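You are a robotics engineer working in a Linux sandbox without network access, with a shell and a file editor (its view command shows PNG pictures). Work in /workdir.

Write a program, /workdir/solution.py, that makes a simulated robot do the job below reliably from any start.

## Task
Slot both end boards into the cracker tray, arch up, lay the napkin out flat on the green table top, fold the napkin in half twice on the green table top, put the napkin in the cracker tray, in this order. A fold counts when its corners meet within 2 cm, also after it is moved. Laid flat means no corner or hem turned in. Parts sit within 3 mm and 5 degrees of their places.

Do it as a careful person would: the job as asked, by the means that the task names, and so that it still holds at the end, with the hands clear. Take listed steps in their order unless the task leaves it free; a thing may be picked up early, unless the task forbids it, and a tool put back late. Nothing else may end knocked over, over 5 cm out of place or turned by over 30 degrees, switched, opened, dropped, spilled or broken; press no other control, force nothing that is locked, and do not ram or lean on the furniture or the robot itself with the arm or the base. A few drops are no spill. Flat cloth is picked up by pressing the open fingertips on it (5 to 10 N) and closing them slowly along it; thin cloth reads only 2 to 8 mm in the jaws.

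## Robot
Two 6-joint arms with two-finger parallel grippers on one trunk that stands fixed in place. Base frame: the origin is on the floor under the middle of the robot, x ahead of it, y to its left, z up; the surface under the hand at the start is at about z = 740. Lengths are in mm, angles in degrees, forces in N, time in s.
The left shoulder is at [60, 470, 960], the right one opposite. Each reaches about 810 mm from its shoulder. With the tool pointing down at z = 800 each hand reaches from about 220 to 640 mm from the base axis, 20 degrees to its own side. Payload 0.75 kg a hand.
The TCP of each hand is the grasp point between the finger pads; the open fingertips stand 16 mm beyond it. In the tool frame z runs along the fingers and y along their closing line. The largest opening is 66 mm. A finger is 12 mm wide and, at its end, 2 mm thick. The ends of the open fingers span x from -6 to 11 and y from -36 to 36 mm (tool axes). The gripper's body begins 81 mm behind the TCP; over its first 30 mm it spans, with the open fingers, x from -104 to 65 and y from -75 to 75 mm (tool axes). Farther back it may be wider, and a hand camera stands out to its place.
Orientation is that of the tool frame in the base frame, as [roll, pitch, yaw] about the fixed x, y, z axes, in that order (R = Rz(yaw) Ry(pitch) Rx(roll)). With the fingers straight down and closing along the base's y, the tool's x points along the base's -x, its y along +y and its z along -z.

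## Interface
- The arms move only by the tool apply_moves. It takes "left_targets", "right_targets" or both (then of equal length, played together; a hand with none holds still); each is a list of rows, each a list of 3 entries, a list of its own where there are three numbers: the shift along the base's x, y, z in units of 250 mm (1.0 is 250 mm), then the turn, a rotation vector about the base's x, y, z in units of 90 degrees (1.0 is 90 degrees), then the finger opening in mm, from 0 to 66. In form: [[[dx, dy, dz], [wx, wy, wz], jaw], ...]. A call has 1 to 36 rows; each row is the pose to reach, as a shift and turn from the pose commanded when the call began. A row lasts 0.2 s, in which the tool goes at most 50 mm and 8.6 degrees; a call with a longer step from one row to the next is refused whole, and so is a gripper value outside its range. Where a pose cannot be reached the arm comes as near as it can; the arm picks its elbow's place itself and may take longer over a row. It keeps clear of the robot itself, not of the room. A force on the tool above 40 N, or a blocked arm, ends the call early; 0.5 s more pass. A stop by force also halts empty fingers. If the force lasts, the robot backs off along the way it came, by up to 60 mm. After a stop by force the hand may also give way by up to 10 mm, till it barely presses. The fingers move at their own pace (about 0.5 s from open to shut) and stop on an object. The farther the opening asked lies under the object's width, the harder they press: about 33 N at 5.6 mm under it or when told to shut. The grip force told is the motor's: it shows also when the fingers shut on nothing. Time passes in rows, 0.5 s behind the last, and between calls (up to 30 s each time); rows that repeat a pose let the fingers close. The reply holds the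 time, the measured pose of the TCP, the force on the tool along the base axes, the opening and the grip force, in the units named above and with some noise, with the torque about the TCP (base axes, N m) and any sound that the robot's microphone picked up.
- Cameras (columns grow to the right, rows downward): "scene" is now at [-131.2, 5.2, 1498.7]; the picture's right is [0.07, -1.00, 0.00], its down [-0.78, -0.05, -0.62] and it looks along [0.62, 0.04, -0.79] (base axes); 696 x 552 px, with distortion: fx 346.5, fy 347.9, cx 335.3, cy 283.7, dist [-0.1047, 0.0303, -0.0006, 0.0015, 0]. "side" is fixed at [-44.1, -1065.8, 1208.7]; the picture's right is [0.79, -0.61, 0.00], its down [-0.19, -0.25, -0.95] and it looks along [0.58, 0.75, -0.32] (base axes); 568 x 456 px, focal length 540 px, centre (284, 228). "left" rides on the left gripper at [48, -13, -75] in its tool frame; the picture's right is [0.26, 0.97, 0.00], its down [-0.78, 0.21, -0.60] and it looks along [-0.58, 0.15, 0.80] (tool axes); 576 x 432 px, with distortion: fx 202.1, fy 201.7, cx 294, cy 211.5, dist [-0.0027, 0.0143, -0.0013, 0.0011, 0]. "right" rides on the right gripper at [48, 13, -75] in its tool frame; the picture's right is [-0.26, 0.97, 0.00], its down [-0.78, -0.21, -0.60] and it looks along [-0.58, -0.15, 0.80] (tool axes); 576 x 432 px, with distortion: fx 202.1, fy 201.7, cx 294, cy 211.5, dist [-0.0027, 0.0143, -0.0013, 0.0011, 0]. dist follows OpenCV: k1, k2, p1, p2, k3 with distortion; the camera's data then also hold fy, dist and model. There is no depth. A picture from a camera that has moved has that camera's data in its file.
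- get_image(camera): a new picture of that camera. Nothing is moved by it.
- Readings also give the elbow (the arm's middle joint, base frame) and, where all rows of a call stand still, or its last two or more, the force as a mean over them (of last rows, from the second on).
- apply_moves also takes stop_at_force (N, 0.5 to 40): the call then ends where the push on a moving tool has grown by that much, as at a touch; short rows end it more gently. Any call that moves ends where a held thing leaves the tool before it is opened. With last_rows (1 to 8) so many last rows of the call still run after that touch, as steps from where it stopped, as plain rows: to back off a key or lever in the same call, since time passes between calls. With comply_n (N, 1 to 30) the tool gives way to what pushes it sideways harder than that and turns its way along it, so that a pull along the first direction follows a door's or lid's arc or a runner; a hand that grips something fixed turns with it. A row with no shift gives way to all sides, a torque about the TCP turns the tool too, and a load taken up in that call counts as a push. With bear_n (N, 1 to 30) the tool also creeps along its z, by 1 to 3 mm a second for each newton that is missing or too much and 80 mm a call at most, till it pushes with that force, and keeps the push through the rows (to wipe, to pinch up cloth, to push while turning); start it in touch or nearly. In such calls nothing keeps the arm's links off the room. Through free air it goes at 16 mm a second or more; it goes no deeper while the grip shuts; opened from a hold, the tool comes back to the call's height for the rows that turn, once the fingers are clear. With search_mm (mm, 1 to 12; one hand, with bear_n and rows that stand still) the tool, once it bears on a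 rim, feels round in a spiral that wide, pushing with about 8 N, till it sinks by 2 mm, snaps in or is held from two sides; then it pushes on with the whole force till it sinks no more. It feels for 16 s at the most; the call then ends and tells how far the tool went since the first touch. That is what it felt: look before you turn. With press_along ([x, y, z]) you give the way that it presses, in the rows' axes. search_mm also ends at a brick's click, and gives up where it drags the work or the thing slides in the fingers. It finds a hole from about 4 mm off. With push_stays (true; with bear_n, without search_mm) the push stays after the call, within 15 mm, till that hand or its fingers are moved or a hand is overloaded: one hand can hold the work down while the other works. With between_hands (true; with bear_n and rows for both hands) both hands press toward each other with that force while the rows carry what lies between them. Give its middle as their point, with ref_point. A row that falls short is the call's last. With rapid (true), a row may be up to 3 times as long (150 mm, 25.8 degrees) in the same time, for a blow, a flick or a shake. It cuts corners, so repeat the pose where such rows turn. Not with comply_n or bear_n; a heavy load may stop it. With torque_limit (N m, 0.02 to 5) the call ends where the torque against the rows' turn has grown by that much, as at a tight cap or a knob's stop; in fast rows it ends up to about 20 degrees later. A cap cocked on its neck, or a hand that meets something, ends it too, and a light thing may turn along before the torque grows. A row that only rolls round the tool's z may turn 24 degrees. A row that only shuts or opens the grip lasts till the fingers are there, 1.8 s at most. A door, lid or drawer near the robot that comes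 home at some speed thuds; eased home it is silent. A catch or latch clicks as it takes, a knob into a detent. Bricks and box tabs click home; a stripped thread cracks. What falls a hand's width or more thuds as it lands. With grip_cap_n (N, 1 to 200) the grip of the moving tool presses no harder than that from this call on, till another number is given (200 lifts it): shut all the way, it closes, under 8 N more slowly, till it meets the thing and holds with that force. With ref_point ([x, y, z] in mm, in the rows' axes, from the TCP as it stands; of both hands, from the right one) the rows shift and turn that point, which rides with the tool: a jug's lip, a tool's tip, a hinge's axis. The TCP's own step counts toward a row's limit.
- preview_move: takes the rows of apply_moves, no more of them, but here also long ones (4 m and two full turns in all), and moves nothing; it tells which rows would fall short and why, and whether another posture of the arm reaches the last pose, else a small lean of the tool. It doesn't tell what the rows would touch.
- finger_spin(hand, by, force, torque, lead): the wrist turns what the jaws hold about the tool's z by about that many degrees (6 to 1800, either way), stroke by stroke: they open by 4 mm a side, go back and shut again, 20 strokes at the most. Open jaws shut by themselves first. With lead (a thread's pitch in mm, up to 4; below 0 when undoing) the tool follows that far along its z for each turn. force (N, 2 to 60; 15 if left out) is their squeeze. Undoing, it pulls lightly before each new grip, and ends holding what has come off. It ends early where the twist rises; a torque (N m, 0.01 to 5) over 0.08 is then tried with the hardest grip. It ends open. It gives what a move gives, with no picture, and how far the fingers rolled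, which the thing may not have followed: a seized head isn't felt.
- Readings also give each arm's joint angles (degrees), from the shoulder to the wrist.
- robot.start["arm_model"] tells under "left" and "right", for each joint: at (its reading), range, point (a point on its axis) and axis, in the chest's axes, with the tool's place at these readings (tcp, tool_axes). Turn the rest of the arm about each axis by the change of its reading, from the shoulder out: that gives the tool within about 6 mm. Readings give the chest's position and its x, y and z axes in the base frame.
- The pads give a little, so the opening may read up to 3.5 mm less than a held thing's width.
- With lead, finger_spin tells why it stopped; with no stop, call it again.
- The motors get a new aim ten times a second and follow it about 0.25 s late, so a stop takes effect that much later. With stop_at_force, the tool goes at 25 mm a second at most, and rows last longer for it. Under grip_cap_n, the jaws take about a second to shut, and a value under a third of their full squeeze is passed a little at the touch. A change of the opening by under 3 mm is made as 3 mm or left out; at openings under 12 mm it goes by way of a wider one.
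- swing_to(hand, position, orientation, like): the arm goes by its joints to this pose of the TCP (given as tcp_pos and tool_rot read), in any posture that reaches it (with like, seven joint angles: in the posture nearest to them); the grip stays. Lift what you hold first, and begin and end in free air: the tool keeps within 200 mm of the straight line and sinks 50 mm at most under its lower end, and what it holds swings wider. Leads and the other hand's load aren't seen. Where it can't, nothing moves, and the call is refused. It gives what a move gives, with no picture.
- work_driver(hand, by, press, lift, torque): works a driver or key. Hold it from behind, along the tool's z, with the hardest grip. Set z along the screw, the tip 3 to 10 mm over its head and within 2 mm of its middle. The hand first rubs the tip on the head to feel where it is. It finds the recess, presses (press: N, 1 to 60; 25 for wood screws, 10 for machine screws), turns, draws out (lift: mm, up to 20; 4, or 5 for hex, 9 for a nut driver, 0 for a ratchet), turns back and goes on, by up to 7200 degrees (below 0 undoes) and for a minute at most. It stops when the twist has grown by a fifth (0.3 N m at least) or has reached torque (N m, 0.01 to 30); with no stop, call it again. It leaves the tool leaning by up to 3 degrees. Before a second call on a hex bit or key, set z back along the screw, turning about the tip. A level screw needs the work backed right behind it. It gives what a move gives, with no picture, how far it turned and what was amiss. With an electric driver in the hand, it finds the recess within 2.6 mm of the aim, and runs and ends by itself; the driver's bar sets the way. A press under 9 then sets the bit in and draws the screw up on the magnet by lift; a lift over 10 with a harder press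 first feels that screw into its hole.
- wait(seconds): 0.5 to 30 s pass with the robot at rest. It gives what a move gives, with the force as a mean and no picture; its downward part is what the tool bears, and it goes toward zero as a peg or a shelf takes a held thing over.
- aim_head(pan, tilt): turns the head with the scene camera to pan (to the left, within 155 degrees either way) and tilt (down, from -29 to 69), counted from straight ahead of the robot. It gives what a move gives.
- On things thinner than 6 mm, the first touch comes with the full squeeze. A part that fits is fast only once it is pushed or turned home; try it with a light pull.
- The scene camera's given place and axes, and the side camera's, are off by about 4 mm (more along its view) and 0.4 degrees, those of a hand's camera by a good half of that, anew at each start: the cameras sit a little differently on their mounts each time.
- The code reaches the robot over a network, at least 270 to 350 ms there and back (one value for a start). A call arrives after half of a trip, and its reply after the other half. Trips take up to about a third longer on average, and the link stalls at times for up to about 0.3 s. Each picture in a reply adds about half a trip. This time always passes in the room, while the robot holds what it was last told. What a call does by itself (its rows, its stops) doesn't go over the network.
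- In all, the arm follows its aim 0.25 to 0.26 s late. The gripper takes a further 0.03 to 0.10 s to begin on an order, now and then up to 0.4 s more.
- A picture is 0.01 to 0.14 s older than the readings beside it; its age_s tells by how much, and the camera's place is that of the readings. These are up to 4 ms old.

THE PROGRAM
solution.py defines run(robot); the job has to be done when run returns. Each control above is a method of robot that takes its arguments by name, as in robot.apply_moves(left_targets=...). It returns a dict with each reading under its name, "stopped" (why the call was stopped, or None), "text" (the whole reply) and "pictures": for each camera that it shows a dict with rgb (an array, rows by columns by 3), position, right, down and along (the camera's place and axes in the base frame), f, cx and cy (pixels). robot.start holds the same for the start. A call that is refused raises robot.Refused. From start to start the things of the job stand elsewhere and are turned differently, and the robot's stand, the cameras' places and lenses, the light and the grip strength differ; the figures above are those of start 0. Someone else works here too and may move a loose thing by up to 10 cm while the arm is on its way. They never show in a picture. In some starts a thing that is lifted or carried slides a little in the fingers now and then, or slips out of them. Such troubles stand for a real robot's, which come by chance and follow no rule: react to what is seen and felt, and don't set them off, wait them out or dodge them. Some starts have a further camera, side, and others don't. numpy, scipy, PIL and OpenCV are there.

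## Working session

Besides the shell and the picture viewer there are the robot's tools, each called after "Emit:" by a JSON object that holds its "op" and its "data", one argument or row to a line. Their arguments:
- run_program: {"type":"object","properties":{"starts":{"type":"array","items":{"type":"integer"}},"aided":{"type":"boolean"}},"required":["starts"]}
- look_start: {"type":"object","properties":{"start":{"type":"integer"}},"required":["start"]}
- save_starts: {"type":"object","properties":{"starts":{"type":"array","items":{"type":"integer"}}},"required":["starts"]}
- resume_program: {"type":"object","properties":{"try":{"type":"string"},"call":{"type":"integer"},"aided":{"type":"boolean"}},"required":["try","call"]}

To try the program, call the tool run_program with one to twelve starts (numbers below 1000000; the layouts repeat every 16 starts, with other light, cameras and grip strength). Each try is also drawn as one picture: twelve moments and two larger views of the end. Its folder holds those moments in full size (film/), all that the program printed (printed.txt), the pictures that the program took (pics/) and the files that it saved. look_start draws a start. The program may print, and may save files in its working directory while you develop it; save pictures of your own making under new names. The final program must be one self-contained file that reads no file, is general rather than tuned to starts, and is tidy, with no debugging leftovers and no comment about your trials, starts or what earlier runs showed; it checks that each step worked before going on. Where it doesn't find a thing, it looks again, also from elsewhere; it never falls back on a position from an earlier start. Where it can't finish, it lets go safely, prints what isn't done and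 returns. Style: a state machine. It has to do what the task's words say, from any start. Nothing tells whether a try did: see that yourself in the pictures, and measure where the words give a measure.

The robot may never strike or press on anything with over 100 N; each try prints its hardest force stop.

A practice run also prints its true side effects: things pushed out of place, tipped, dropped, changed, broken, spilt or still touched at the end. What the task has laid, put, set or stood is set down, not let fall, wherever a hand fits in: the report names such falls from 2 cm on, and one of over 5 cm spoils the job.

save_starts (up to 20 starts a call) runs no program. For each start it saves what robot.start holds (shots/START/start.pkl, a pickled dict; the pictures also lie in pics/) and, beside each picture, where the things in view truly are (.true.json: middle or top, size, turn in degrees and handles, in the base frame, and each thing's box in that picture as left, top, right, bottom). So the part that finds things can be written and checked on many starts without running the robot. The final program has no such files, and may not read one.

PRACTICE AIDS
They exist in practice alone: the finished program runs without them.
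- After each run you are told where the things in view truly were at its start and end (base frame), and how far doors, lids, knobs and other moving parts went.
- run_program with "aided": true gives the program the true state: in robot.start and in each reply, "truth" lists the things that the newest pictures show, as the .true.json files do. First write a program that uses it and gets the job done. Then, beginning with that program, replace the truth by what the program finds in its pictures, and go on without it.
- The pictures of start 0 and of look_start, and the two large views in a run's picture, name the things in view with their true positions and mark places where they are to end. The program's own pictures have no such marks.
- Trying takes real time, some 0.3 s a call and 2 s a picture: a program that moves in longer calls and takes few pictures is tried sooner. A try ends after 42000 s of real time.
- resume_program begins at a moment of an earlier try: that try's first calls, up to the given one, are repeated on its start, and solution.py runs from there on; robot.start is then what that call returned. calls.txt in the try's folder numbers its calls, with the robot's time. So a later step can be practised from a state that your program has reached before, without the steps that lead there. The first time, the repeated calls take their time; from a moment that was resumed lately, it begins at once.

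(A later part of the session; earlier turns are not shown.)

```bash
cd /workdir; cat src/j_job.py
```

```text
# ---------------------------------------------------------------- the job

STEPS = ("slot both end boards into the tray", "lay the napkin out flat", "fold the napkin twice", "put the napkin in the tray")
GAZES = ((0.0, 52.0), (-12.0, 55.0), (12.0, 49.0))
ASIDE = (0.0, 220.0, 0.0)

# Seconds after which laying the napkin out is given up.
PATIENCE = 3800.0

# The share of the fingertips' turn that the cloth under them follows, and how often one fold is turned.
TWIST_YIELD, MOST_TWISTS = 0.72, 6

# Per state: how often it may be entered, and the state that follows a setback in it.
STATES = {
    "orient": (4, "orient"), "fetch_board": (8, "count_boards"), "seat_board": (10, "count_boards"),
    "find_board": (12, "count_boards"), "pass_board": (5, "count_boards"), "take_back": (6, "count_boards"),
    "count_boards": (24, "count_boards"), "spread": (80, "set_down"), "drag": (14, "set_down"), "peel": (8, "set_down"),
    "hang": (22, "set_down"), "turn": (24, "set_down"), "shove": (24, "set_down"), "draw_back": (24, "set_down"),
    "tug": (24, "set_down"), "smooth": (12, "set_down"), "fold": (8, "set_down"), "check_fold": (60, "set_down"), "aim": (36, "set_down"),
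    "gather": (10, "set_down"), "stow": (10, "set_down"), "inspect": (10, "inspect"), "tidy": (8, "inspect"),
    "retrieve": (6, "set_down"), "set_down": (24, "set_down"), "give_up": (2, "give_up")}


class Job:
    """The state machine: each state is a method that returns the name of the next."""

    def __init__(self, robot):
        self.rig = Rig(robot)
        self.arms = self.left, self.right = self.rig.left, self.rig.right
        self.deadline = time.monotonic() + PATIENCE
        self.joiner, self.hands = Joiner(self.rig, self.right, self.left), Hands(self.rig)
        self.steps_done, self.visits, self.setbacks, self.gaze = 0, dict.fromkeys(STATES, 0), dict.fromkeys(STATES, 0), 0
        self.tray, self.seated, self.rack, self.racked, self.rack_moved = None, [], None, [-1, 1], pose()
        self.table, self.cloth, self.home, self.goal = None, None, None, None
        self.leading, self.moves, self.open_corner, self.aims, self.haul = np.zeros(3), [], None, 0, None

    def run(self):
        state = "orient"
        while state != "done":
            state = self.step(state)
        print("Not done: " + "; ".join(STEPS[self.steps_done:]) if self.steps_done < len(STEPS) else "The job is done.")

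    def step(self, state):
        limit, recovery = STATES[state]
        self.visits[state] += 1
        if self.visits[state] > limit:
            return "done" if state == "give_up" else "give_up"
        try:
            print(state.replace("_", " "), end="; ")
            return getattr(self, state)()
        except (Setback, ArithmeticError, LookupError, RuntimeError, TypeError, ValueError, cv2.error) as setback:
            print(f"setback: {setback!r}")
            self.setbacks[state] += 1
            return recovery

    # ------------------------------------------------------------ looking

    @property
    def tray_pose(self):
        return self.tray[0].frame.world

    @property
    def rest(self):
        return resting_place(self.table, self.arms, self.home)

    def search(self, find, name):
        """What find makes of a scene picture; as long as that is None, the head looks from another direction."""
        for _ in GAZES:
            found = find(self.rig.look())
            if found is not None:
                return found
            self.gaze = (self.gaze + 1) % len(GAZES)
            self.rig.call("aim_head", pan=GAZES[self.gaze][0], tilt=GAZES[self.gaze][1])
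        raise Setback(f"{name} is not to be seen")

    def track_tray(self, shot):
        """Brings the tray's place up to date; returns the picture if that shows it."""
        if self.tray is not None:
            tray = tray_bodies(self.tray_pose, self.seated)
            if best_fit([shot], [tray], outline=(5, 3), edge=(2, 1.5))[1] > 0.55:
                self.tray = tray
                return shot
        T = find_tray(shot, self.seated)
        if T is None:
            return None
        self.tray = tray_bodies(T, self.seated)
        return shot

    def view_napkin(self):
        """Looks at the table with the hands out of the way; the cloth is None if the napkin is all in the tray."""
        def find(shot):
            table = self.track_tray(shot) and Table(shot, self.tray_pose)
            return table if table and (table.cloth is not None or table.stowed is not None or table.draped) else None

        self.rig.park(*self.arms)
        self.table = self.search(find, "the napkin")
        self.cloth = None if self.table.cloth is None else Cloth(self.table)
        self.home = free_middle(self.table)
        return self.table, self.cloth

    def orient(self):
        """Finds the tray, and calibrates both arms and all cameras on it."""
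        rig, left, right = self.rig, self.left, self.right
        rig.park(left, right)
        rig.call("aim_head", pan=GAZES[self.gaze][0], tilt=GAZES[self.gaze][1])
        self.search(self.track_tray, "the tray")
        tray = self.tray_pose
        middle, views = tray[:3, 3] + UP * 20, []
        for group in ([(right, middle + [-80, -40, 350], 180, 8), (left, [380, 330, 1000], 90, 52)],
                      [(right, middle + [-60, 230, 260], 90, 48)],
                      [(right, middle + [40, -120, 280], 90, 0), (left, [450, 150, 1000], 45, 50)],
                      [(right, middle + [-100, -200, 300], 230, 45), (left, [330, 20, 1000], 100, 45)]):
            rig.travel({arm: arm.nearest(viewing_pose(middle, np.array(eye), yaw, slant)) for arm, eye, yaw, slant in group})
            for arm, *_ in group:
                shot = rig.look(arm, 15, 5)
                mount = measure_mount(shot, arm)
                if fit([shot], [Body(TRAY, Frame(tray))], outline=(40, 30, 20, 10, 5)).min() > 0.5:
                    views.append((arm, arm.q.copy(), shot, mount))
        rig.park(left, right)
        self.tray = tray_bodies(calibrate(rig, rig.look(), views, tray), ())
        return "fetch_board"

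    # ------------------------------------------------------------ the boards

    def fetch_board(self):
        """Takes the nearest board out of the rack."""
        def find(shot):
            rack = self.track_tray(shot) and find_rack(shot, self.racked, self.tray)
            return rack and (rack, Table(shot, self.tray_pose))

        self.rig.park(self.right)
        (rack, nearest, *rest), table = self.search(find, "the rack")
        self.rack = rack.frame.world
        plan = plan_fetch(self.right, nearest.frame.world, rest, self.tray, self.slot)
        rack, nearest, *rest = bodies = rack_bodies(self.rack, self.racked)
        self.joiner.take([nearest, rack] + rest, self.tray, plan)
        move, T = plan_pull(self.right, bodies, self.joiner.grip, self.tray, table, self.rack_moved)
        self.rack, self.racked, self.rack_moved = rack.frame.world @ move, self.racked[1:], self.rack_moved @ move
        if not np.allclose(move, pose()):
            self.joiner.pull(T)
        self.joiner.lift()
        return "seat_board"

    @property
    def slot(self):
        """The free slot farthest from the rack."""
        rack = self.tray_pose if self.rack is None else self.rack
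        return max({-1, 1} - set(self.seated), key=lambda side: apart(self.tray_pose @ slot_pose(side), rack)[0])

    def find_board(self):
        """Looks for a board that is neither in the rack nor in a slot, and picks it up or slides it to where it can."""
        def find(shot):
            guesses = self.track_tray(shot) and spot_board(shot, self.tray + rack, joiner.last_place, radius)
            return (guesses, Table(shot, self.tray_pose)) if guesses else None

        arm, joiner, radius = self.right, self.joiner, 210 + 70 * self.setbacks["find_board"]
        rack = [] if self.rack is None else rack_bodies(self.rack, self.racked)
        self.rig.park(*self.arms)
        guesses, table = self.search(find, "the fallen board")
        board = joiner.locate(guesses, rack, self.tray)
        plan = board[2, 2] > 0.7 and plan_fetch(arm, board, rack[1:], self.tray, self.slot)
        if plan:
            joiner.take([loose_board(board, 0.2)], rack + self.tray, plan)
            joiner.lift()
            return "seat_board"
        T = plan_picking(arm, board, rack + self.tray, 1.0)
        if T is None:
            self.hands.draw({arm: plan_slide(arm, board, rack + self.tray, table)})
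            return "find_board"
        joiner.close_on([loose_board(board, 0.2)], rack + self.tray, inverse(board) @ T, WIDE_GAP, face_of(board)[:3, 2], by_edges)
        joiner.lift()
        return "pass_board"

    def pass_board(self):
        """Passes the fallen board to the left hand."""
        self.joiner.pass_on()
        return "take_back"

    def take_back(self):
        """Has the left hand turn the board upright, and takes it from there by its arch."""
        held = self.joiner.turn_upright()
        board = self.joiner.locate([shifted(held, (0, 0, height)) for height in (0, -15, 15)], [], [])
        self.joiner.take([loose_board(board, 0.2)], [], plan_fetch(
            self.right, board, [], self.tray, self.slot, lambda T: hands_apart([T, self.left.pose], BOARD_JAW)))
        self.joiner.withdraw_helper()
        self.search(self.track_tray, "the tray")
        return "seat_board"

    def seat_board(self):
        """Slots the board in the hand into the tray."""
        slot = self.slot
        ways = ways_to_seat(self.right, self.right.pose, self.joiner.grip, self.tray, slot, -2.0)
        if not ways:
            raise Setback("the slot is out of reach")
        tray = self.joiner.seat(self.tray, ways[0][1], self.seated)
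        self.seated.append(slot)
        self.tray = tray_bodies(tray[0].frame.world, self.seated)
        return self.after_boards()

    def count_boards(self):
        """After a setback: goes on with a board that is still in the fingers, or else looks which slots are filled."""
        if self.joiner.helping is not None:
            if by_faces(self.left):
                return "take_back"
            self.joiner.withdraw_helper()
        if self.joiner.holds():
            self.joiner.lift()
            self.search(self.track_tray, "the tray")
            return "seat_board" if by_faces(self.right) else "pass_board"
        self.joiner.back_off()
        self.rig.park(self.right)
        self.seated = seated_boards(self.search(self.track_tray, "the tray"), self.tray_pose)
        self.tray = tray_bodies(self.tray_pose, self.seated)
        if self.setbacks["fetch_board"] > 3:
            self.racked = []
        return self.after_boards()

    def after_boards(self):
        if len(self.seated) < 2:
            return "find_board" if len(self.seated) + len(self.racked) < 2 else "fetch_board"
        self.steps_done = 1
        return "spread"

    # ------------------------------------------------------------ laying the napkin flat

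    def spread(self):
        """Looks at the napkin and decides how to get it flat."""
        table, cloth = self.view_napkin()
        self.steps_done, self.goal = 1, self.home
        if time.monotonic() > self.deadline:
            return "give_up"
        if cloth is None or (table.stowed is not None or table.draped) and cloth.share < 0.3:
            return "retrieve"
        lenience = min(1 + 0.04 * max(len(self.moves) - 8, 0), 1.4)
        front = cloth.outline[:, 0].min()
        if front > table.near + 4 or cloth.nearly_open and front > self.rest[:, 0].min() - 14:
            if cloth.flaws(cloth.ears if self.just("smooth") else ()) < (1 if cloth.ears else lenience):
                self.steps_done = 2
                return "fold"
            if self.just("shove") and cloth.flaws(cloth.ears) < lenience:
                return "smooth"
        if self.just("shove") and cloth.nearly_open and cloth.lengths[[0, 2]].max() < SIDE - 6:
            self.leading = heading(0)
        if self.just("turn") and cloth.share > 0.74:
            return "shove"
        if cloth.nearly_open and sum(move in ("turn", "shove") for move in self.moves[-8:]) < 8:
            if cloth.worst_hem(self.leading) == NEAR_HEM:
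                if not self.just("shove", "shove"):
                    return "shove"
            elif self.just("shove") or "turn" not in self.moves[-3:]:
                return "turn"
        if not cloth.nearly_open and self.moves[-4:].count("hang") >= 3 and "drag" not in self.moves[-4:]:
            self.goal = self.home + ASIDE
        if np.linalg.norm(cloth.middle - self.goal) > 130:
            return "drag"
        return "peel" if cloth.share < 0.35 and any(map(self.just, ("fold", "hang", "stow"))) else "hang"

    def just(self, *moves):
        """Whether these were the last things done to the napkin."""
        return tuple(self.moves[-len(moves):]) == moves

    def note(self, move):
        self.moves.append(move)
        self.open_corner = None

    def drag(self):
        """Slides the napkin over the table by its foremost part, which also loosens a heap."""
        strokes = plan_drag(self.table, self.cloth, self.arms, self.goal)
        if strokes is None:
            raise Setback("the napkin is out of reach")
        self.note("drag")
        self.hands.draw(strokes)
        self.leading = np.zeros(3)
        return "spread"

    def peel(self):
        """Opens a folded or tightly heaped napkin by carrying its uppermost corner over the rest."""
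        plan = plan_peel(self.table, self.cloth, self.left, heading(-90) if self.open_corner is None else self.open_corner)
        if plan is None:
            return "hang"
        self.note("peel")
        self.hands.take(plan[0])
        self.hands.follow(plan[1], speed=130)
        self.hands.release([self.left])
        self.leading = np.zeros(3)
        return "spread"

    def hang(self):
        """Lifts the napkin by the ends of its most hem-like edge, stretches it and lays it out."""
        margin = CORNER_INSET + 5 * self.setbacks["hang"] % 15
        edges = self.cloth.edges(self.leading)
        plan = plan_hang(self.table, edges, self.cloth, self.arms, self.home, margin)
        if edges and edges[0][0] < 4 and (plan is None or plan[0] > edges[0][0] + 3.5) and not self.just("swivel"):
            strokes = plan_swivel(self.table, self.cloth, self.arms, self.home, *edges[0][1:])
            if strokes:
                self.note("swivel")
                self.hands.draw(strokes)
                self.leading = np.zeros(3)
                return "spread"
        if plan is None:
            self.goal = self.home + ASIDE
            return "drag"
        _, poses, way = plan
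        self.note("hang")
        self.hands.take(poses)
        paths = plan_lift(self.table, self.pair(), self.home)
        if paths is None:
            raise Setback("the napkin cannot be lifted")
        self.hands.follow(paths, speed=130, hold=2)
        self.hands.stretch(self.left, self.right)
        lay, paths = plan_opening(self.table, self.pair(), self.home, way)
        self.hands.lay_out(paths, lay)
        self.leading = lay.travel
        return "draw_back" if lay.over_edge else "spread"

    def pair(self):
        return Pair({arm: arm.pose for arm in self.arms})

    def turn(self):
        """Gives the napkin a quarter turn on the table, to bring its worst hem toward the robot."""
        self.note("turn")
        rest = self.rest
        for way in {RIGHT_HEM: [-1], FAR_HEM: [-1, 1], LEFT_HEM: [1]}[self.cloth.worst_hem(self.leading)]:
            spin = 90 * way + wrap(bearing(rest[1] - rest[0]) - bearing(self.cloth.normals[FAR_HEM]))
            strokes = plan_turn(self.table, self.cloth, self.arms, rest.mean(axis=0), spin)
            if strokes:
                self.hands.draw(strokes)
                self.leading = rot_z(90 * way) @ self.leading
                return "spread"
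        return "hang"

    def shove(self):
        """Pushes the napkin over the table's near edge, where a hem that is turned in drops open."""
        self.note("shove")
        strokes = plan_shove(self.table, self.cloth, self.arms, self.rest)
        if strokes is None:
            return "hang"
        self.hands.draw(strokes)
        return "draw_back"

    def draw_back(self):
        """Draws the napkin back onto the table by its far corners, which pulls it smooth."""
        table, cloth = self.view_napkin()
        strokes = cloth and plan_draw_back(table, cloth, {self.left: 2, self.right: 1}, self.rest)
        if not strokes:
            return "spread" if cloth is None else "drag"
        self.hands.draw(strokes)
        return "tug" if cloth.peaks[1, 0] - tip_of(strokes[self.right][0])[0] > 80 else "spread"

    def tug(self):
        """Has the left hand pull out the waves behind the far right corner, which the right hand could not get near."""
        table, cloth = self.view_napkin()
        if cloth and cloth.nearly_open and cloth.lengths[2] - cloth.lengths[0] > 8 and self.rest[1, 0] - cloth.corners[1, 0] > 8:
            strokes = plan_draw_back(table, cloth, {self.left: 1}, self.rest)
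            if strokes:
                self.hands.draw(strokes)
        return "spread"

    def smooth(self):
        """Strokes corner tips that stand up outward and presses them flat."""
        self.note("smooth")
        for k in self.cloth.ears:
            stroke = plan_smoothing(self.table, self.arms, self.cloth.corners[k], unit(self.cloth.corners[k] - self.cloth.middle))
            if stroke:
                self.hands.smooth(*stroke)
                self.rig.park(stroke[0])
        return "spread"

    # ------------------------------------------------------------ folding and stowing

    def fold(self):
        """Lifts the napkin by its middle line and lays it down doubled; then swings one end of the crease onto the other."""
        left, right = self.arms
        plan = plan_fold(self.table, self.arms, self.cloth.corners, self.tray_pose)
        if plan is None or self.setbacks["fold"] % 3 == 2:
            self.setbacks["fold"] += plan is not None
            return "hang" if self.just("shove", "shove") else "shove"
        poses, lay, paths = plan
        self.note("fold")
        self.hands.take(poses)
        self.hands.lay_fold(paths)
        other_end = right.tip
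        self.hands.release([right], 14 * lay.travel)
        self.rig.park(right)
        swing = swing_path(self.table, left, left.pose, other_end, lay.travel)
        if swing is None:
            raise Setback("the second fold is out of reach")
        self.hands.follow(swing, speed=40)
        self.hands.release([left], 14 * lay.travel)
        self.open_corner, self.aims = -unit(lay.travel + lay.across), 0
        return "check_fold"

    def check_fold(self):
        """Looks whether the napkin is a neat quarter, and whether its closed corner points to the tray."""
        _, cloth = self.view_napkin()
        if cloth is None or not cloth.folded:
            print("The napkin does not lie neatly folded; laying it out again.")
            return "spread"
        corner, outward = cloth.corner_toward(-self.open_corner)
        self.open_corner = -outward
        if self.aims < MOST_TWISTS and (Haul(self.tray_pose, cloth.middle).direction @ outward < math.cos(math.radians(22))
                              or tray_distance(self.tray_pose, corner) < 22):
            return "aim"
        return "stow" if self.steps_done == 3 else "gather"

    def aim(self):
        """Turns the folded napkin so that its closed corner points to the tray."""
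        self.aims += 1
        plan = plan_twist(self.table, self.arms, self.cloth, -self.open_corner, self.tray_pose)
        if plan is None:
            raise Setback("the folded napkin is out of reach")
        self.hands.twist(*plan)
        self.open_corner = rot_z(TWIST_YIELD * wrap(tool_yaw(plan[2]) - tool_yaw(plan[1]))) @ self.open_corner
        return "check_fold"

    def gather(self):
        """Looks at the napkin's four corners from close by and brings them together."""
        corner, outward = self.cloth.corner_toward(self.open_corner)
        poses = plan_straddle(self.table, self.right, self.left, corner, outward)
        if poses is None:
            return "aim" if self.aims < MOST_TWISTS else "spread"
        if not self.hands.gather(poses, self.right, self.left, corner, outward):
            print("The napkin's corners do not meet; laying it out again.")
            return "spread"
        self.steps_done = 3
        return "check_fold"

    def stow(self):
        """Takes the folded napkin by its closed corner and draws it over the rim into the tray."""
        arm, middle = self.right, self.cloth.middle
        corner, outward = self.cloth.corner_toward(-self.open_corner)
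        poses = plan_straddle(self.table, self.left, arm, corner, outward, lambda T: Haul(self.tray_pose, middle).path(arm, T))
        if poses is None:
            return "aim" if self.aims < MOST_TWISTS else "spread"
        self.hands.bite(poses, self.left, arm, corner, outward)
        self.track_tray(self.rig.look())
        self.haul = Haul(self.tray_pose, middle)
        path = self.haul.path(arm, arm.pose)
        if path is None:
            raise Setback("the tray is out of reach with the napkin")
        self.note("stow")
        self.hands.follow({arm: path}, speed=90)
        self.hands.release([arm], gap=PINCH_GAP)
        return "inspect"

    def inspect(self):
        """Looks whether the napkin lies in the tray."""
        table, cloth = self.view_napkin()
        if table.stowed is None or table.draped or cloth is not None and cloth.share > 0.03:
            print("The napkin is not all in the tray; laying it out again.")
            return "spread"
        return "tidy"

    def tidy(self):
        """Looks from close by whether the corners still meet in the tray, and nudges them together if not."""
        arm, (corner, outward) = self.right, self.haul.tail
        above = arm.nearest(tip_pose(corner - outward * 14 + UP * (BOARD_HEIGHT + 12), bearing(outward)))
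        self.rig.travel({arm: above}, jaw=WIDE_GAP, height=860)
        corner, spread = self.hands.tips(arm, corner, outward)
        for gap in TIDY_GAPS:
            outward = unit(corner - self.haul.end)
            plan = spread > TIDY_SPREAD and plan_tidy(self.table, arm, corner, outward, spread)
            if not plan:
                break
            self.hands.tidy(arm, *plan, outward, gap)
            self.rig.travel({arm: above}, jaw=WIDE_GAP, height=820)
            corner, spread = self.hands.tips(arm, corner, outward)
        self.rig.park(arm)
        if spread > TIDY_SPREAD + 3.5:
            print("The napkin's corners have come apart; laying it out again.")
            return "spread"
        self.steps_done = 4
        return "done"

    # ------------------------------------------------------------ recovery

    def retrieve(self):
        """Pinches the napkin where it lies in the tray, to lay it back on the table."""
        depth = depth_in(self.table.stowed & self.table.chart.polygon(apply(self.tray_pose, box([-70, 70], [-70, 70], [0]))))
        point = self.table.chart.place(np.unravel_index(depth.argmax(), depth.shape))
        stances = [stance for along in (0, 45, 90, 135)
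                   for stance in self.table.stances(self.right, point, along + 20 * self.visits["retrieve"], level=TRAY_FLOOR)]
        if not stances:
            raise Setback("the napkin is out of reach in the tray")
        self.hands.take({self.right: min(stances, key=lambda stance: stance[0])[1]})
        return "set_down"

    def set_down(self):
        """Lays what the hands still hold of the napkin on the free table, and frees them."""
        holding = [arm for arm in self.arms if holds_cloth(arm)]
        if holding and (max(arm.tip[2] for arm in holding) > TABLE_Z + 70 or tray_distance(self.tray_pose, holding[0].tip) < 1):
            self.open_corner = None
            self.hands.rise([arm for arm in self.arms if arm not in holding and arm.tip[2] < TABLE_Z + 30])
            self.rig.park(*(arm for arm in self.arms if arm not in holding))
            self.rig.move(plan_setting_down(self.table, holding, self.home), speed=110)
        self.hands.release([arm for arm in self.arms if arm in holding or arm.tip[2] < TABLE_Z + 30], gap=DRAW_GAP)
        return "spread" if self.open_corner is None else "check_fold"

    def give_up(self):
        """Puts down what the hands hold and takes them clear."""
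        if self.joiner.holds() or self.joiner.helping is not None:
            self.joiner.put_down(self.tray)
        elif self.table is not None:
            self.set_down()
        self.rig.park(*self.arms)
        return "done"


def run(robot):
    Job(robot).run()
```

```bash
cd /workdir; cat src/g_cloth.py src/i_hands.py
```

```text
# ---------------------------------------------------------------- the napkin as the scene camera shows it

SIDE, CHECK_PERIOD = 340.0, 29.8
RIGHT_HEM, FAR_HEM, LEFT_HEM, NEAR_HEM = range(4)
FLAT_BLUNTNESS = (9.0, 7.0, 7.0, 9.0)


class Cloth:
    """The napkin's outline on the table, the four straight sides that fit it best, and the run of its checks."""

    def __init__(self, table):
        self.chart = table.chart
        self.outline = self.find_outline(table)
        mask = np.zeros(table.cloth.shape, np.uint8)
        mask = cv2.fillPoly(mask, [np.round(self.chart.cells(self.outline)[:, ::-1] * 16).astype(np.int32)], 1, shift=4) > 0
        self.points = self.chart.place(np.argwhere(mask))
        self.share = cv2.contourArea(self.outline[:, :2].astype(np.float32)) / SIDE ** 2
        self.middle = self.points.mean(axis=0)
        self.depth = self.chart.cell * (depth_in(mask) - np.where(mask, 1, 0))
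        self.hull = np.sort(spatial.ConvexHull(self.outline[:, :2]).vertices)
        self.grain = self.find_grain(table.yellow, mask)
        self.corners, self.ragged = self.fit_sides()
        sides = np.roll(self.corners, -1, axis=0) - self.corners
        self.lengths = np.linalg.norm(sides, axis=1)
        self.normals = np.array([unit(sides[k - 1] - sides[k - 3]) for k in range(4)])
        self.blunt = spatial.distance.cdist(self.corners, self.outline).min(axis=1)
        self.peaks = self.outline[(self.outline @ (self.corners - np.roll(self.corners, 2, axis=0)).T).argmax(axis=0)]
        self.skew = np.linalg.norm(self.corners[0] - self.corners[2]) - np.linalg.norm(self.corners[1] - self.corners[3])

    def find_outline(self, table):
        """Points round the cloth, counter-clockwise, where the picture's red falls off most steeply."""
        contour = max(cv2.findContours(table.cloth.astype(np.uint8), cv2.RETR_LIST, cv2.CHAIN_APPROX_NONE)[0], key=len)
        contour = contour[:, 0, ::-1].copy()
        rough = self.chart.place(contour if cv2.contourArea(contour, oriented=True) > 0 else contour[::-1])
        rough = ndimage.gaussian_filter1d(rough, 1.0, axis=0, mode="wrap")
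        outward = np.cross(ndimage.gaussian_filter1d(rough, 2.0, axis=0, order=1, mode="wrap"), UP)
        outward /= np.linalg.norm(outward, axis=1, keepdims=True) + 1e-9
        steps = np.arange(-8.0, 4.1)
        red = self.chart.value(table.red, (rough[:, None] + steps[:, None] * outward[:, None]).reshape(-1, 3))
        fall = np.maximum(-np.diff(red.reshape(len(rough), -1), axis=1), 0) ** 2 + 1e-5
        fall = ndimage.gaussian_filter1d(fall, 1.0, axis=0, mode="wrap")
        return rough + outward * (fall @ (steps[1:] - 0.5) / fall.sum(axis=1))[:, None]

    def find_grain(self, yellow, mask):
        """Per cell a complex number: its angle is four times the checks' bearing, its size (to 1) how plain they are."""
        window = ndimage.find_objects(mask.astype(np.uint8))[0]
        inside, x, y = grown(mask, -1)[window], self.chart.x[window], self.chart.y[window]

        def mean(image):
            return cv2.GaussianBlur((image * inside).astype(np.float32), (0, 0), 17 / self.chart.cell)

        weight = mean(1.0) + 1e-3
        signal, grain = yellow[window] - mean(yellow[window]) / weight, np.zeros(mask.shape, complex)
        for angle in range(0, 180, 10):
            phase = 2 * math.pi / CHECK_PERIOD * (x * heading(angle)[0] + y * heading(angle)[1])
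            power = mean(signal * np.cos(phase)) ** 2 + mean(signal * np.sin(phase)) ** 2
            grain[window] += power * np.exp(4j * math.radians(angle))
        grain[window] /= weight * mean(signal ** 2) + 1e-6
        return grain

    def fit_sides(self):
        """Corners (counter-clockwise from near right), and how far the outline strays from the side after each."""
        yaw = wrap(cv2.minAreaRect(self.outline[self.hull, :2].astype(np.float32))[2], 90)
        normals = np.array([heading(yaw - 90 + 90 * k) for k in range(4)])
        behind = (self.outline @ normals.T).max(axis=0) - self.outline @ normals.T
        lines, ragged = [], []
        for k, normal in enumerate(normals):
            along = np.cross(UP, normal)
            points = self.outline[behind.argmin(axis=1) == k]
            if len(points) < 8:
                points = self.outline[np.argsort(behind[:, k])[:8]]
            u, v = points @ along, points @ normal
            slope, level = 0.0, np.percentile(v, 70)
            for scale in (12, 6, 3, 2):
                slope, level = np.polyfit(u, v, 1, w=1 / (1 + ((v - slope * u - level) / scale) ** 2))
            slope = np.clip(slope, -0.6, 0.6)
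            lines.append(np.r_[(normal - slope * along)[:2], level])
            ragged.append(np.percentile(np.abs(v - slope * u - level), 97))
        lines = np.array(lines)
        corners = [np.linalg.solve(lines[[k - 1, k], :2], lines[[k - 1, k], 2]) for k in range(4)]
        return np.c_[corners, np.full(4, TABLE_Z)], np.array(ragged)

    @property
    def nearly_open(self):
        return self.share > 0.8 and self.lengths.min() > 260 and self.blunt.max() < 45

    @property
    def tuck(self):
        """How much of the napkin's length is missing at the near hem, on the worse side."""
        return max(SIDE + 6 - self.lengths[0] + self.blunt[0], SIDE + 6 - self.lengths[2] + self.blunt[3])

    def worst_hem(self, suspect):
        """The hem that seems most turned in. Missing length is put down to the hem on the suspect side, or else the near one."""
        bent, short = np.maximum(self.blunt - 4, 0), np.maximum(SIDE + 3 - self.lengths, 0)
        need = bent + np.roll(bent, -1) + np.maximum(self.ragged - 5, 0) + 0.5 * np.maximum(np.roll(short, 1), np.roll(short, -1))
        return np.argmax((need + 0.5) * np.where(self.normals @ suspect > 0.7, 1.6, 1) * [0.8, 0.7, 0.8, 1])

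    @property
    def ears(self):
        """The corners of which just the tip is missing from the outline, as when a crease holds it upright."""
        return [k for k in range(4) if 1 <= self.blunt[k] / FLAT_BLUNTNESS[k] < 2]

    def flaws(self, excused=()):
        """How far the napkin is from lying flat and square, leaving some corners aside; under 1 it does."""
        return max((SIDE + 6 - self.lengths.min()) / 10, max(np.delete(self.blunt / FLAT_BLUNTNESS, list(excused)), default=0),
                   self.ragged.max() / (12 + 2 * len(excused)), abs(self.skew) / 16, (1.03 - self.share) / 0.04)

    @property
    def folded(self):
        """Whether the outline is that of the napkin folded twice, with no layer standing far out."""
        return (np.abs(self.lengths - SIDE / 2 - 6).max() < 26 and self.ragged.max() < 23 and self.blunt.max() < 34
                and abs(self.skew) < 28)

    def corner_toward(self, direction):
        """The corner that points this way most nearly, and the direction in which it does."""
        k = np.argmax(self.corners @ direction)
        return self.corners[k], unit(self.corners[k] - self.corners[k - 2])

    def tips(self):
        """Indices of the outline's points at which its convex hull turns."""
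        kept = self.hull
        while len(kept) > 3:
            before, here, after = (self.outline[np.roll(kept, step)] for step in (1, 0, -1))
            areas = np.cross(here - before, after - here)[:, 2]
            if np.min(areas / np.linalg.norm(after - before, axis=1)) > 6:
                break
            kept = np.delete(kept, np.argmin(areas / np.linalg.norm(after - before, axis=1)))
        return kept

    def edges(self, leading):
        """(cost, start, end) of stretches of the outline, counter-clockwise; the more like a whole hem, the cheaper."""
        found = []
        for i, j in itertools.permutations(self.tips(), 2):
            a, b = self.outline[i], self.outline[j]
            length, along = np.linalg.norm(b - a), unit(b - a)
            outward = np.cross(along, UP)
            off = (np.roll(self.outline, -i, axis=0)[:(j - i) % len(self.outline) + 1] - a) @ outward
            if not 140 < length < 420 or off.max() > 50:
                continue
            strip = a + np.linspace(0.1, 0.9, 12)[:, None] * (b - a) - 16 * outward
            turned = (self.grain * np.exp(-4j * math.radians(bearing(along)))).real
            beyond = np.mean(np.abs((self.points[::7] - (a + b) / 2) @ along) > length / 2 + 10)
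            found.append((abs(length - SIDE) / (20 if self.nearly_open else 45) + np.mean(np.maximum(off, -0.6 * off)) / 5 + 6 * beyond
                          + 2.5 * (1 - min(self.chart.value(turned, strip).mean(), 1)) + 2 * max(outward @ leading, 0), a, b))
        return sorted(found, key=lambda edge: edge[0])

    def spot(self, target, along, gap, margin):
        """The point nearest the target at which both open fingertips stand this far inside the outline."""
        steps = np.arange(-90, 91, 2.0)
        points = (target + np.stack(np.meshgrid(steps, steps, [0.0]), axis=-1)).reshape(-1, 3)
        depth = [self.chart.value(self.depth, points + part * gap / 2 * heading(along)) for part in (-1, 0, 1)]
        points = points[np.min(depth, axis=0) >= margin]
        return points[np.linalg.norm(points - target, axis=1).argmin()] if len(points) else None


def find_hem(shot, point, outward):
    """(normal, distance from the origin) of the cloth's outermost edge near a point on its level; or None."""
    u, v = np.meshgrid(np.arange(-26, 27, 2.0), np.arange(-24, 24.1, 0.5), indexing="ij")
    along = np.cross(UP, outward)
    pixels = shot.pixels((point + u[..., None] * along + v[..., None] * outward).reshape(-1, 3)).reshape(*u.shape, 2)
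    cloth = np.clip((shot.sample(shot.red, pixels) - 0.04) / 0.09, 0, 1)
    seen = shot.clear(pixels) & (shot.sample(shot.light, pixels) > 0.2)
    step = ndimage.correlate1d(cloth, np.array([1, 1, 1, 0, -1, -1, -1]) / 3, axis=1)
    step = np.where(ndimage.minimum_filter1d(seen, 7, axis=1), step, 0)
    rows = np.flatnonzero(step.max(axis=1) > 0.45)
    if len(rows) < 8:
        return None
    u, v = u[rows, 0], v[0, step[rows].argmax(axis=1)]
    slope, level = 0.0, np.median(v)
    for scale in (4.0, 2.0, 1.5):
        slope, level = np.polyfit(u, v, 1, w=1 / (1 + ((v - slope * u - level) / scale) ** 2))
    normal = outward - np.clip(slope, -0.2, 0.2) * along
    return normal, normal @ point + level


def find_corner(shot, corner, outward):
    """Where the two hems meet in a close view of a corner that is expected here and points this way; or None."""
    normals = [rot_z(side) @ outward for side in (45, -45)]
    for _ in range(2):
        hems = [find_hem(shot, corner - 34 * other, normal) for normal, other in (normals, normals[::-1])]
        if None in hems:
            return None
        corner = np.r_[np.linalg.solve([normal[:2] for normal, _ in hems], [level for _, level in hems]), corner[2]]
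    return corner


def find_tips(shot, corner, outward):
    """The two outermost tips of the layers at a corner that is expected here and points this way; or None."""
    ahead, aside = np.meshgrid(np.arange(-60, 40, 0.5), np.arange(-55, 55.1, 0.5), indexing="ij")
    points = corner + ahead[..., None] * outward + aside[..., None] * np.cross(UP, outward)
    pixels = shot.pixels(points.reshape(-1, 3)).reshape(*ahead.shape, 2)
    red, yellow, light = (shot.sample(image, pixels) for image in (shot.red, shot.yellow, shot.light))
    wood = cv2.GaussianBlur((red - np.interp(yellow, *GINGHAM_COLOURS)).astype(np.float32), (0, 0), 1.5) > 0.055
    parts = patches(grown(grown((red > 0.085) & ~wood & (light > 0.2) & shot.clear(pixels), -3), 3))
    cloth = max(parts, key=lambda part: np.sum(part & (yellow > 0.3)), default=None)
    if cloth is None or np.sum(cloth & (yellow > 0.3)) < 400:
        return None
    return np.array([points[cloth][np.argmax((ahead + slant * aside)[cloth])] for slant in (-0.65, 0.65)])


# ---------------------------------------------------------------- handling cloth

PINCH_FORCE, THINNEST_CLOTH, THICKEST_CLOTH, HEM_DIP = 12.0, 1.0, 16.0, 5.0

# Spreads of a corner's tips that are left alone, as the hand camera reads them, and the openings that narrow wider ones.
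NEAT_SPREAD, GATHER_GAPS = 17.0, (14.0, 10.0, 8.0, 6.0)
TIDY_SPREAD, TIDY_GAPS = 18.5, (14.0, 12.0, 10.0, 6.0, 6.0)


def holds_cloth(arm):
    return arm.jaw == 0 and THINNEST_CLOTH < arm.gap <= THICKEST_CLOTH


class Hands:
    """What the fingers do with cloth."""

    def __init__(self, rig):
        self.rig = rig

    def approach(self, poses, jaw):
        self.hover(poses, jaw)
        self.lower(poses)

    def hover(self, poses, jaw):
        """Takes the hands over these poses: together, or one by one where they get in each other's way."""
        goals = {arm: shifted(T, UP * 45) for arm, T in poses.items()}
        try:
            self.rig.travel(goals, jaw=jaw, height=860)
        except Setback:
            self.rig.park(*goals)
            for arm, T in goals.items():
                self.rig.travel({arm: T}, jaw=jaw, height=860)

    def lower(self, poses):
        self.rig.move({arm: shifted(T, UP * (arm.floor + 12)) for arm, T in poses.items()}, speed=120)
        self.rig.move({arm: shifted(T, UP * (arm.floor + 3)) for arm, T in poses.items()}, speed=50)

    def feel_floor(self, arms):
        """Notes the height at which the fingertips read when they bear on the table."""
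        for arm in arms:
            edge = apply(arm.pose, box([-1.0, 9.4], [0.0], [TIP]))[:, 2].min() - TABLE_Z - 0.5
            arm.floor = float(np.clip(edge, -7.0, arm.floor + 4.0))

    def bear(self, rows, force, **options):
        """Bears on the table through rows of (pose, opening) for each arm."""
        return self.rig.play({arm: [(arm.joints(T), jaw) for T, jaw in steps] for arm, steps in rows.items()},
                             bear_n=force, press_along=DOWN, **options)

    @staticmethod
    def righted(arm, angle):
        """The arm's pose, tipped by as much of this angle as a row and the arm's reach allow."""
        poses = (tipped(arm.pose, part * np.clip(angle, -7, 7)) for part in (1.0, 0.7, 0.4))
        return next((T for T in poses if arm.slack(T) > 0), arm.pose)

    def pinch(self, arms, gap, force, creep=(0.0, 0.0, 0.0)):
        """Bears on the cloth with both open fingertips alike and shuts them; returns the arms that hold nothing."""
        self.bear({arm: [(arm.pose, gap)] * 3 for arm in arms}, force)
        level = {arm: self.righted(arm, -1.3 * tilt_of(arm.pose)) for arm in arms}
        self.bear({arm: [(T, gap)] * 3 + [(shifted(T, creep), 0.0)] for arm, T in level.items()}, force)
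        if any(arm.gap > THICKEST_CLOTH for arm in arms):
            self.bear({arm: [(arm.pose, 0.0)] for arm in arms}, force)
        self.feel_floor(arms)
        return [arm for arm in arms if not holds_cloth(arm)]

    def take(self, poses):
        """Pinches the cloth with these poses and lifts it a little; a hand that misses tries once more."""
        self.approach(poses, PINCH_GAP)
        empty = self.pinch(poses, PINCH_GAP, PINCH_FORCE)
        if empty:
            self.bear({arm: [(arm.pose, PINCH_GAP + 8)] for arm in empty}, 6)
            empty = self.pinch(empty, PINCH_GAP + 8, PINCH_FORCE + 4)
        if empty:
            self.unpinch(poses)
            raise Setback("the fingers did not get hold of the napkin")
        self.follow({arm: [shifted(arm.pose, UP * 18)] for arm in poses}, speed=80)

    def sight(self, arm, corner, outward, find):
        """What find makes of a corner of the folded napkin in a picture of the hand above it."""
        found = find(self.rig.look(arm), corner + UP * (arm.floor + 2), outward)
        if found is None:
            raise Setback("the napkin's corner is not where it was")
        return found

    def tips(self, arm, corner, outward):
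        """The middle between the tips of a corner's layers, on the level of the point given, and how far they lie apart."""
        tips = self.sight(arm, corner, outward, find_tips)
        return np.r_[tips.mean(axis=0)[:2], corner[2]], np.linalg.norm(tips[0] - tips[1])

    def pin(self, arm, T):
        """Holds the napkin down until this hand is moved again; fingers that close on a corner would squeeze it out."""
        self.lower({arm: T})
        self.bear({arm: [(arm.pose, STROKE_GAP)] * 3}, 6, push_stays=True)

    def straddle(self, arm, T, goal, outward, gap=WIDE_GAP):
        """Sets the open fingertips down on either side of a corner, with their middle on this point."""
        aim = goal
        for attempt in range(4):
            if attempt:
                self.rig.move({arm: shifted(arm.pose, UP * 16)}, speed=50)
            T = shifted(T, (aim - tip_of(T)) * [1, 1, 0])
            self.lower({arm: T})
            self.rig.settle({arm: shifted(T, UP * (arm.floor + 3))}, 2.0, 1)
            self.bear({arm: [(arm.pose, gap)] * 3}, 6)
            miss = (arm.tip - goal) * [1, 1, 0]
            if abs(np.cross(miss, outward)[2]) < 5 and abs(miss @ outward) < 3.5:
                break
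            aim = aim - 0.6 * miss

    def nudge(self, arm, T, goal, outward, wide, narrow):
        """Closes the fingers part way about the tips of a corner's layers, which slides them together."""
        self.straddle(arm, T, goal, outward, wide)
        level = self.righted(arm, -1.3 * tilt_of(arm.pose))
        self.bear({arm: [(level, wide)] * 2 + [(level, jaw) for jaw in np.linspace(wide, narrow, 6)[1:]]}, 6)
        self.bear({arm: [(arm.pose, narrow), (arm.pose, narrow + 14)]}, 4)
        self.rig.move({arm: shifted(arm.pose, UP * 16)}, speed=50)

    def gather(self, poses, pinning, arm, corner, outward):
        """Nudges the tips of a corner's layers together, if they lie apart; returns whether they then meet."""
        self.hover(poses, {pinning: STROKE_GAP, arm: WIDE_GAP})
        corner, spread = self.tips(arm, corner, outward)
        for gap in GATHER_GAPS:
            if spread < NEAT_SPREAD:
                break
            if not pinning.pressing:
                self.pin(pinning, poses[pinning])
            self.nudge(arm, poses[arm], corner - outward * GATHER_DEPTH, outward, WIDE_GAP, gap)
            self.rig.move({arm: shifted(poses[arm], UP * 45)}, jaw=WIDE_GAP, hold=2)
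            corner, spread = self.tips(arm, corner, outward)
        self.rise([pinning] if pinning.pressing else [])
        return spread < NEAT_SPREAD + 5

    def tidy(self, arm, T, wide, outward, narrow):
        """Reaches into the tray and nudges the tips of a corner's layers together there."""
        over = shifted(T, UP * (BOARD_HEIGHT + 8))
        self.rig.travel({arm: over}, jaw=wide, height=820)
        self.nudge(arm, T, tip_of(T), outward, wide, narrow)
        self.rig.move({arm: over}, speed=110)

    def bite(self, poses, pinning, arm, corner, outward):
        """Shuts the fingers on all layers of a corner, from the bare table on either side, and lifts it a little."""
        self.hover(poses, {pinning: STROKE_GAP, arm: WIDE_GAP})
        self.pin(pinning, poses[pinning])
        self.straddle(arm, poses[arm], self.sight(arm, corner, outward, find_corner) - outward * BITE_DEPTH, outward)
        if self.pinch([arm], WIDE_GAP, PINCH_FORCE, -5 * outward):
            raise Setback("the fingers did not get hold of the napkin's corner")
        self.rise([pinning])
        self.rig.park(pinning)
        self.follow({arm: [shifted(arm.pose, UP * 22)]}, speed=80)

    def twist(self, arm, first, last):
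        """Turns the cloth on the table under both open fingertips."""
        self.approach({arm: first}, WIDE_GAP)
        self.bear({arm: [(arm.pose, WIDE_GAP)] * 3}, 4)
        self.bear({arm: [(self.righted(arm, -1.3 * tilt_of(arm.pose)), WIDE_GAP)] * 2}, 4)
        self.rig.move({arm: shifted(last, UP * (arm.pose[2, 3] - first[2, 3]))}, speed=80, hold=1, bear_n=4, press_along=DOWN)
        self.rise([arm])

    def smooth(self, arm, first, last):
        """Skims the cloth from the first pose to the last, and presses on it there."""
        self.approach({arm: first}, STROKE_GAP)
        self.rig.move({arm: shifted(last, UP * (arm.floor + 4))}, speed=40, hold=1)
        self.bear({arm: [(arm.pose, STROKE_GAP)] * 8}, PINCH_FORCE)
        self.rise([arm])

    def follow(self, paths, first=0, last=None, **options):
        """Moves along a stretch of planned paths with the cloth in the fingers."""
        reply = self.rig.move({arm: path[first:last] for arm, path in paths.items()}, **options)
        if not all(map(holds_cloth, paths)):
            raise Setback("the napkin slipped from the fingers")
        if reply["stopped"] or any(apart(arm.pose, path[first:last][-1])[0] > 40 for arm, path in paths.items()):
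            raise Setback("the hands fell short with the napkin")

    def lay_fold(self, paths):
        """Lifts cloth by its fold line, lets it come to rest and lays it down."""
        self.follow(paths, 0, -4, speed=130, hold=3)
        self.follow(paths, -4, None, speed=110)

    def lay_out(self, paths, lay):
        """Lays down cloth that hangs from near its leading end, and draws that straight with the leading fingertips."""
        self.follow(paths, 0, -6, speed=130, hold=3)
        self.follow(paths, -6, -3, speed=110)
        self.follow(paths, -3, None if lay.over_edge else -1, speed=60)
        if lay.over_edge:
            self.release(paths, gap=PINCH_GAP)
            return
        self.bear({arm: [(arm.pose, 0.0)] * 2 for arm in paths}, 4)
        rows = {}
        for arm, (*_, down, end) in paths.items():
            first = self.righted(arm, -HEM_DIP * np.sign(down[:3, 1] @ lay.travel) - tilt_of(arm.pose))
            end = shifted(end, UP * (tip_of(first) - tip_of(end))[2])
            last = next((T for T in [tipped(end, tilt_of(first) - tilt_of(end))] if arm.slack(T) > 0), end)
            rows[arm] = [(first, 0.0)] + [(blend(first, last, part), DRAW_GAP) for part in (0, 0.25, 0.5, 0.75, 1, 1)]
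        self.bear(rows, 4)
        self.rise(paths)

    def stretch(self, moving, holding):
        """Draws one hand away from the other until the cloth between them is taut."""
        pair = Pair({arm: arm.pose for arm in (moving, holding)})
        outward = pair.outward(moving)
        if pair.span < WHOLE_SPAN - 20:
            self.rig.move({moving: [moving.nearest(shifted(moving.pose, outward * step)) for step in (-8, 3)]}, speed=50, hold=1)
            taut = moving.nearest(shifted(moving.pose, outward * (WHOLE_SPAN - pair.span)))
            if moving.slack(taut) > 0:
                self.rig.move({moving: taut}, speed=25, stop_at_force=5)
        if not (holds_cloth(moving) and holds_cloth(holding)):
            raise Setback("the napkin slipped from the fingers")

    def rise(self, arms, sweep=(0.0, 0.0, 0.0)):
        if arms:
            self.rig.move({arm: [arm.nearest(shifted(arm.pose, sweep + UP * height)) for height in (6, 70)] for arm in arms},
                          speed=110)

    def release(self, arms, sweep=(0.0, 0.0, 0.0), gap=16.0):
        """Opens the fingers and draws them off the cloth."""
        if arms:
            self.rig.grip(arms, gap)
        self.rise(arms, sweep)

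    def unpinch(self, arms):
        """Opens the fingers on the table, so that they smooth out what they had drawn up, and lifts them."""
        self.bear({arm: [(arm.pose, 0.0)] * 2 + [(arm.pose, PINCH_GAP)] for arm in arms}, 5)
        self.rise(arms)

    def draw(self, strokes):
        """Sets the fingertips on the cloth and slides it over the table along these paths."""
        self.approach({arm: path[0] for arm, path in strokes.items()}, STROKE_GAP)
        self.bear({arm: [(arm.pose, STROKE_GAP)] * 2 for arm in strokes}, 4)
        self.rig.move({arm: [shifted(T, (arm.pose - path[0])[:3, 3]) for T in path[1:]] for arm, path in strokes.items()},
                      speed=100, hold=1, bear_n=4, press_along=DOWN)
        self.rise(strokes)
```

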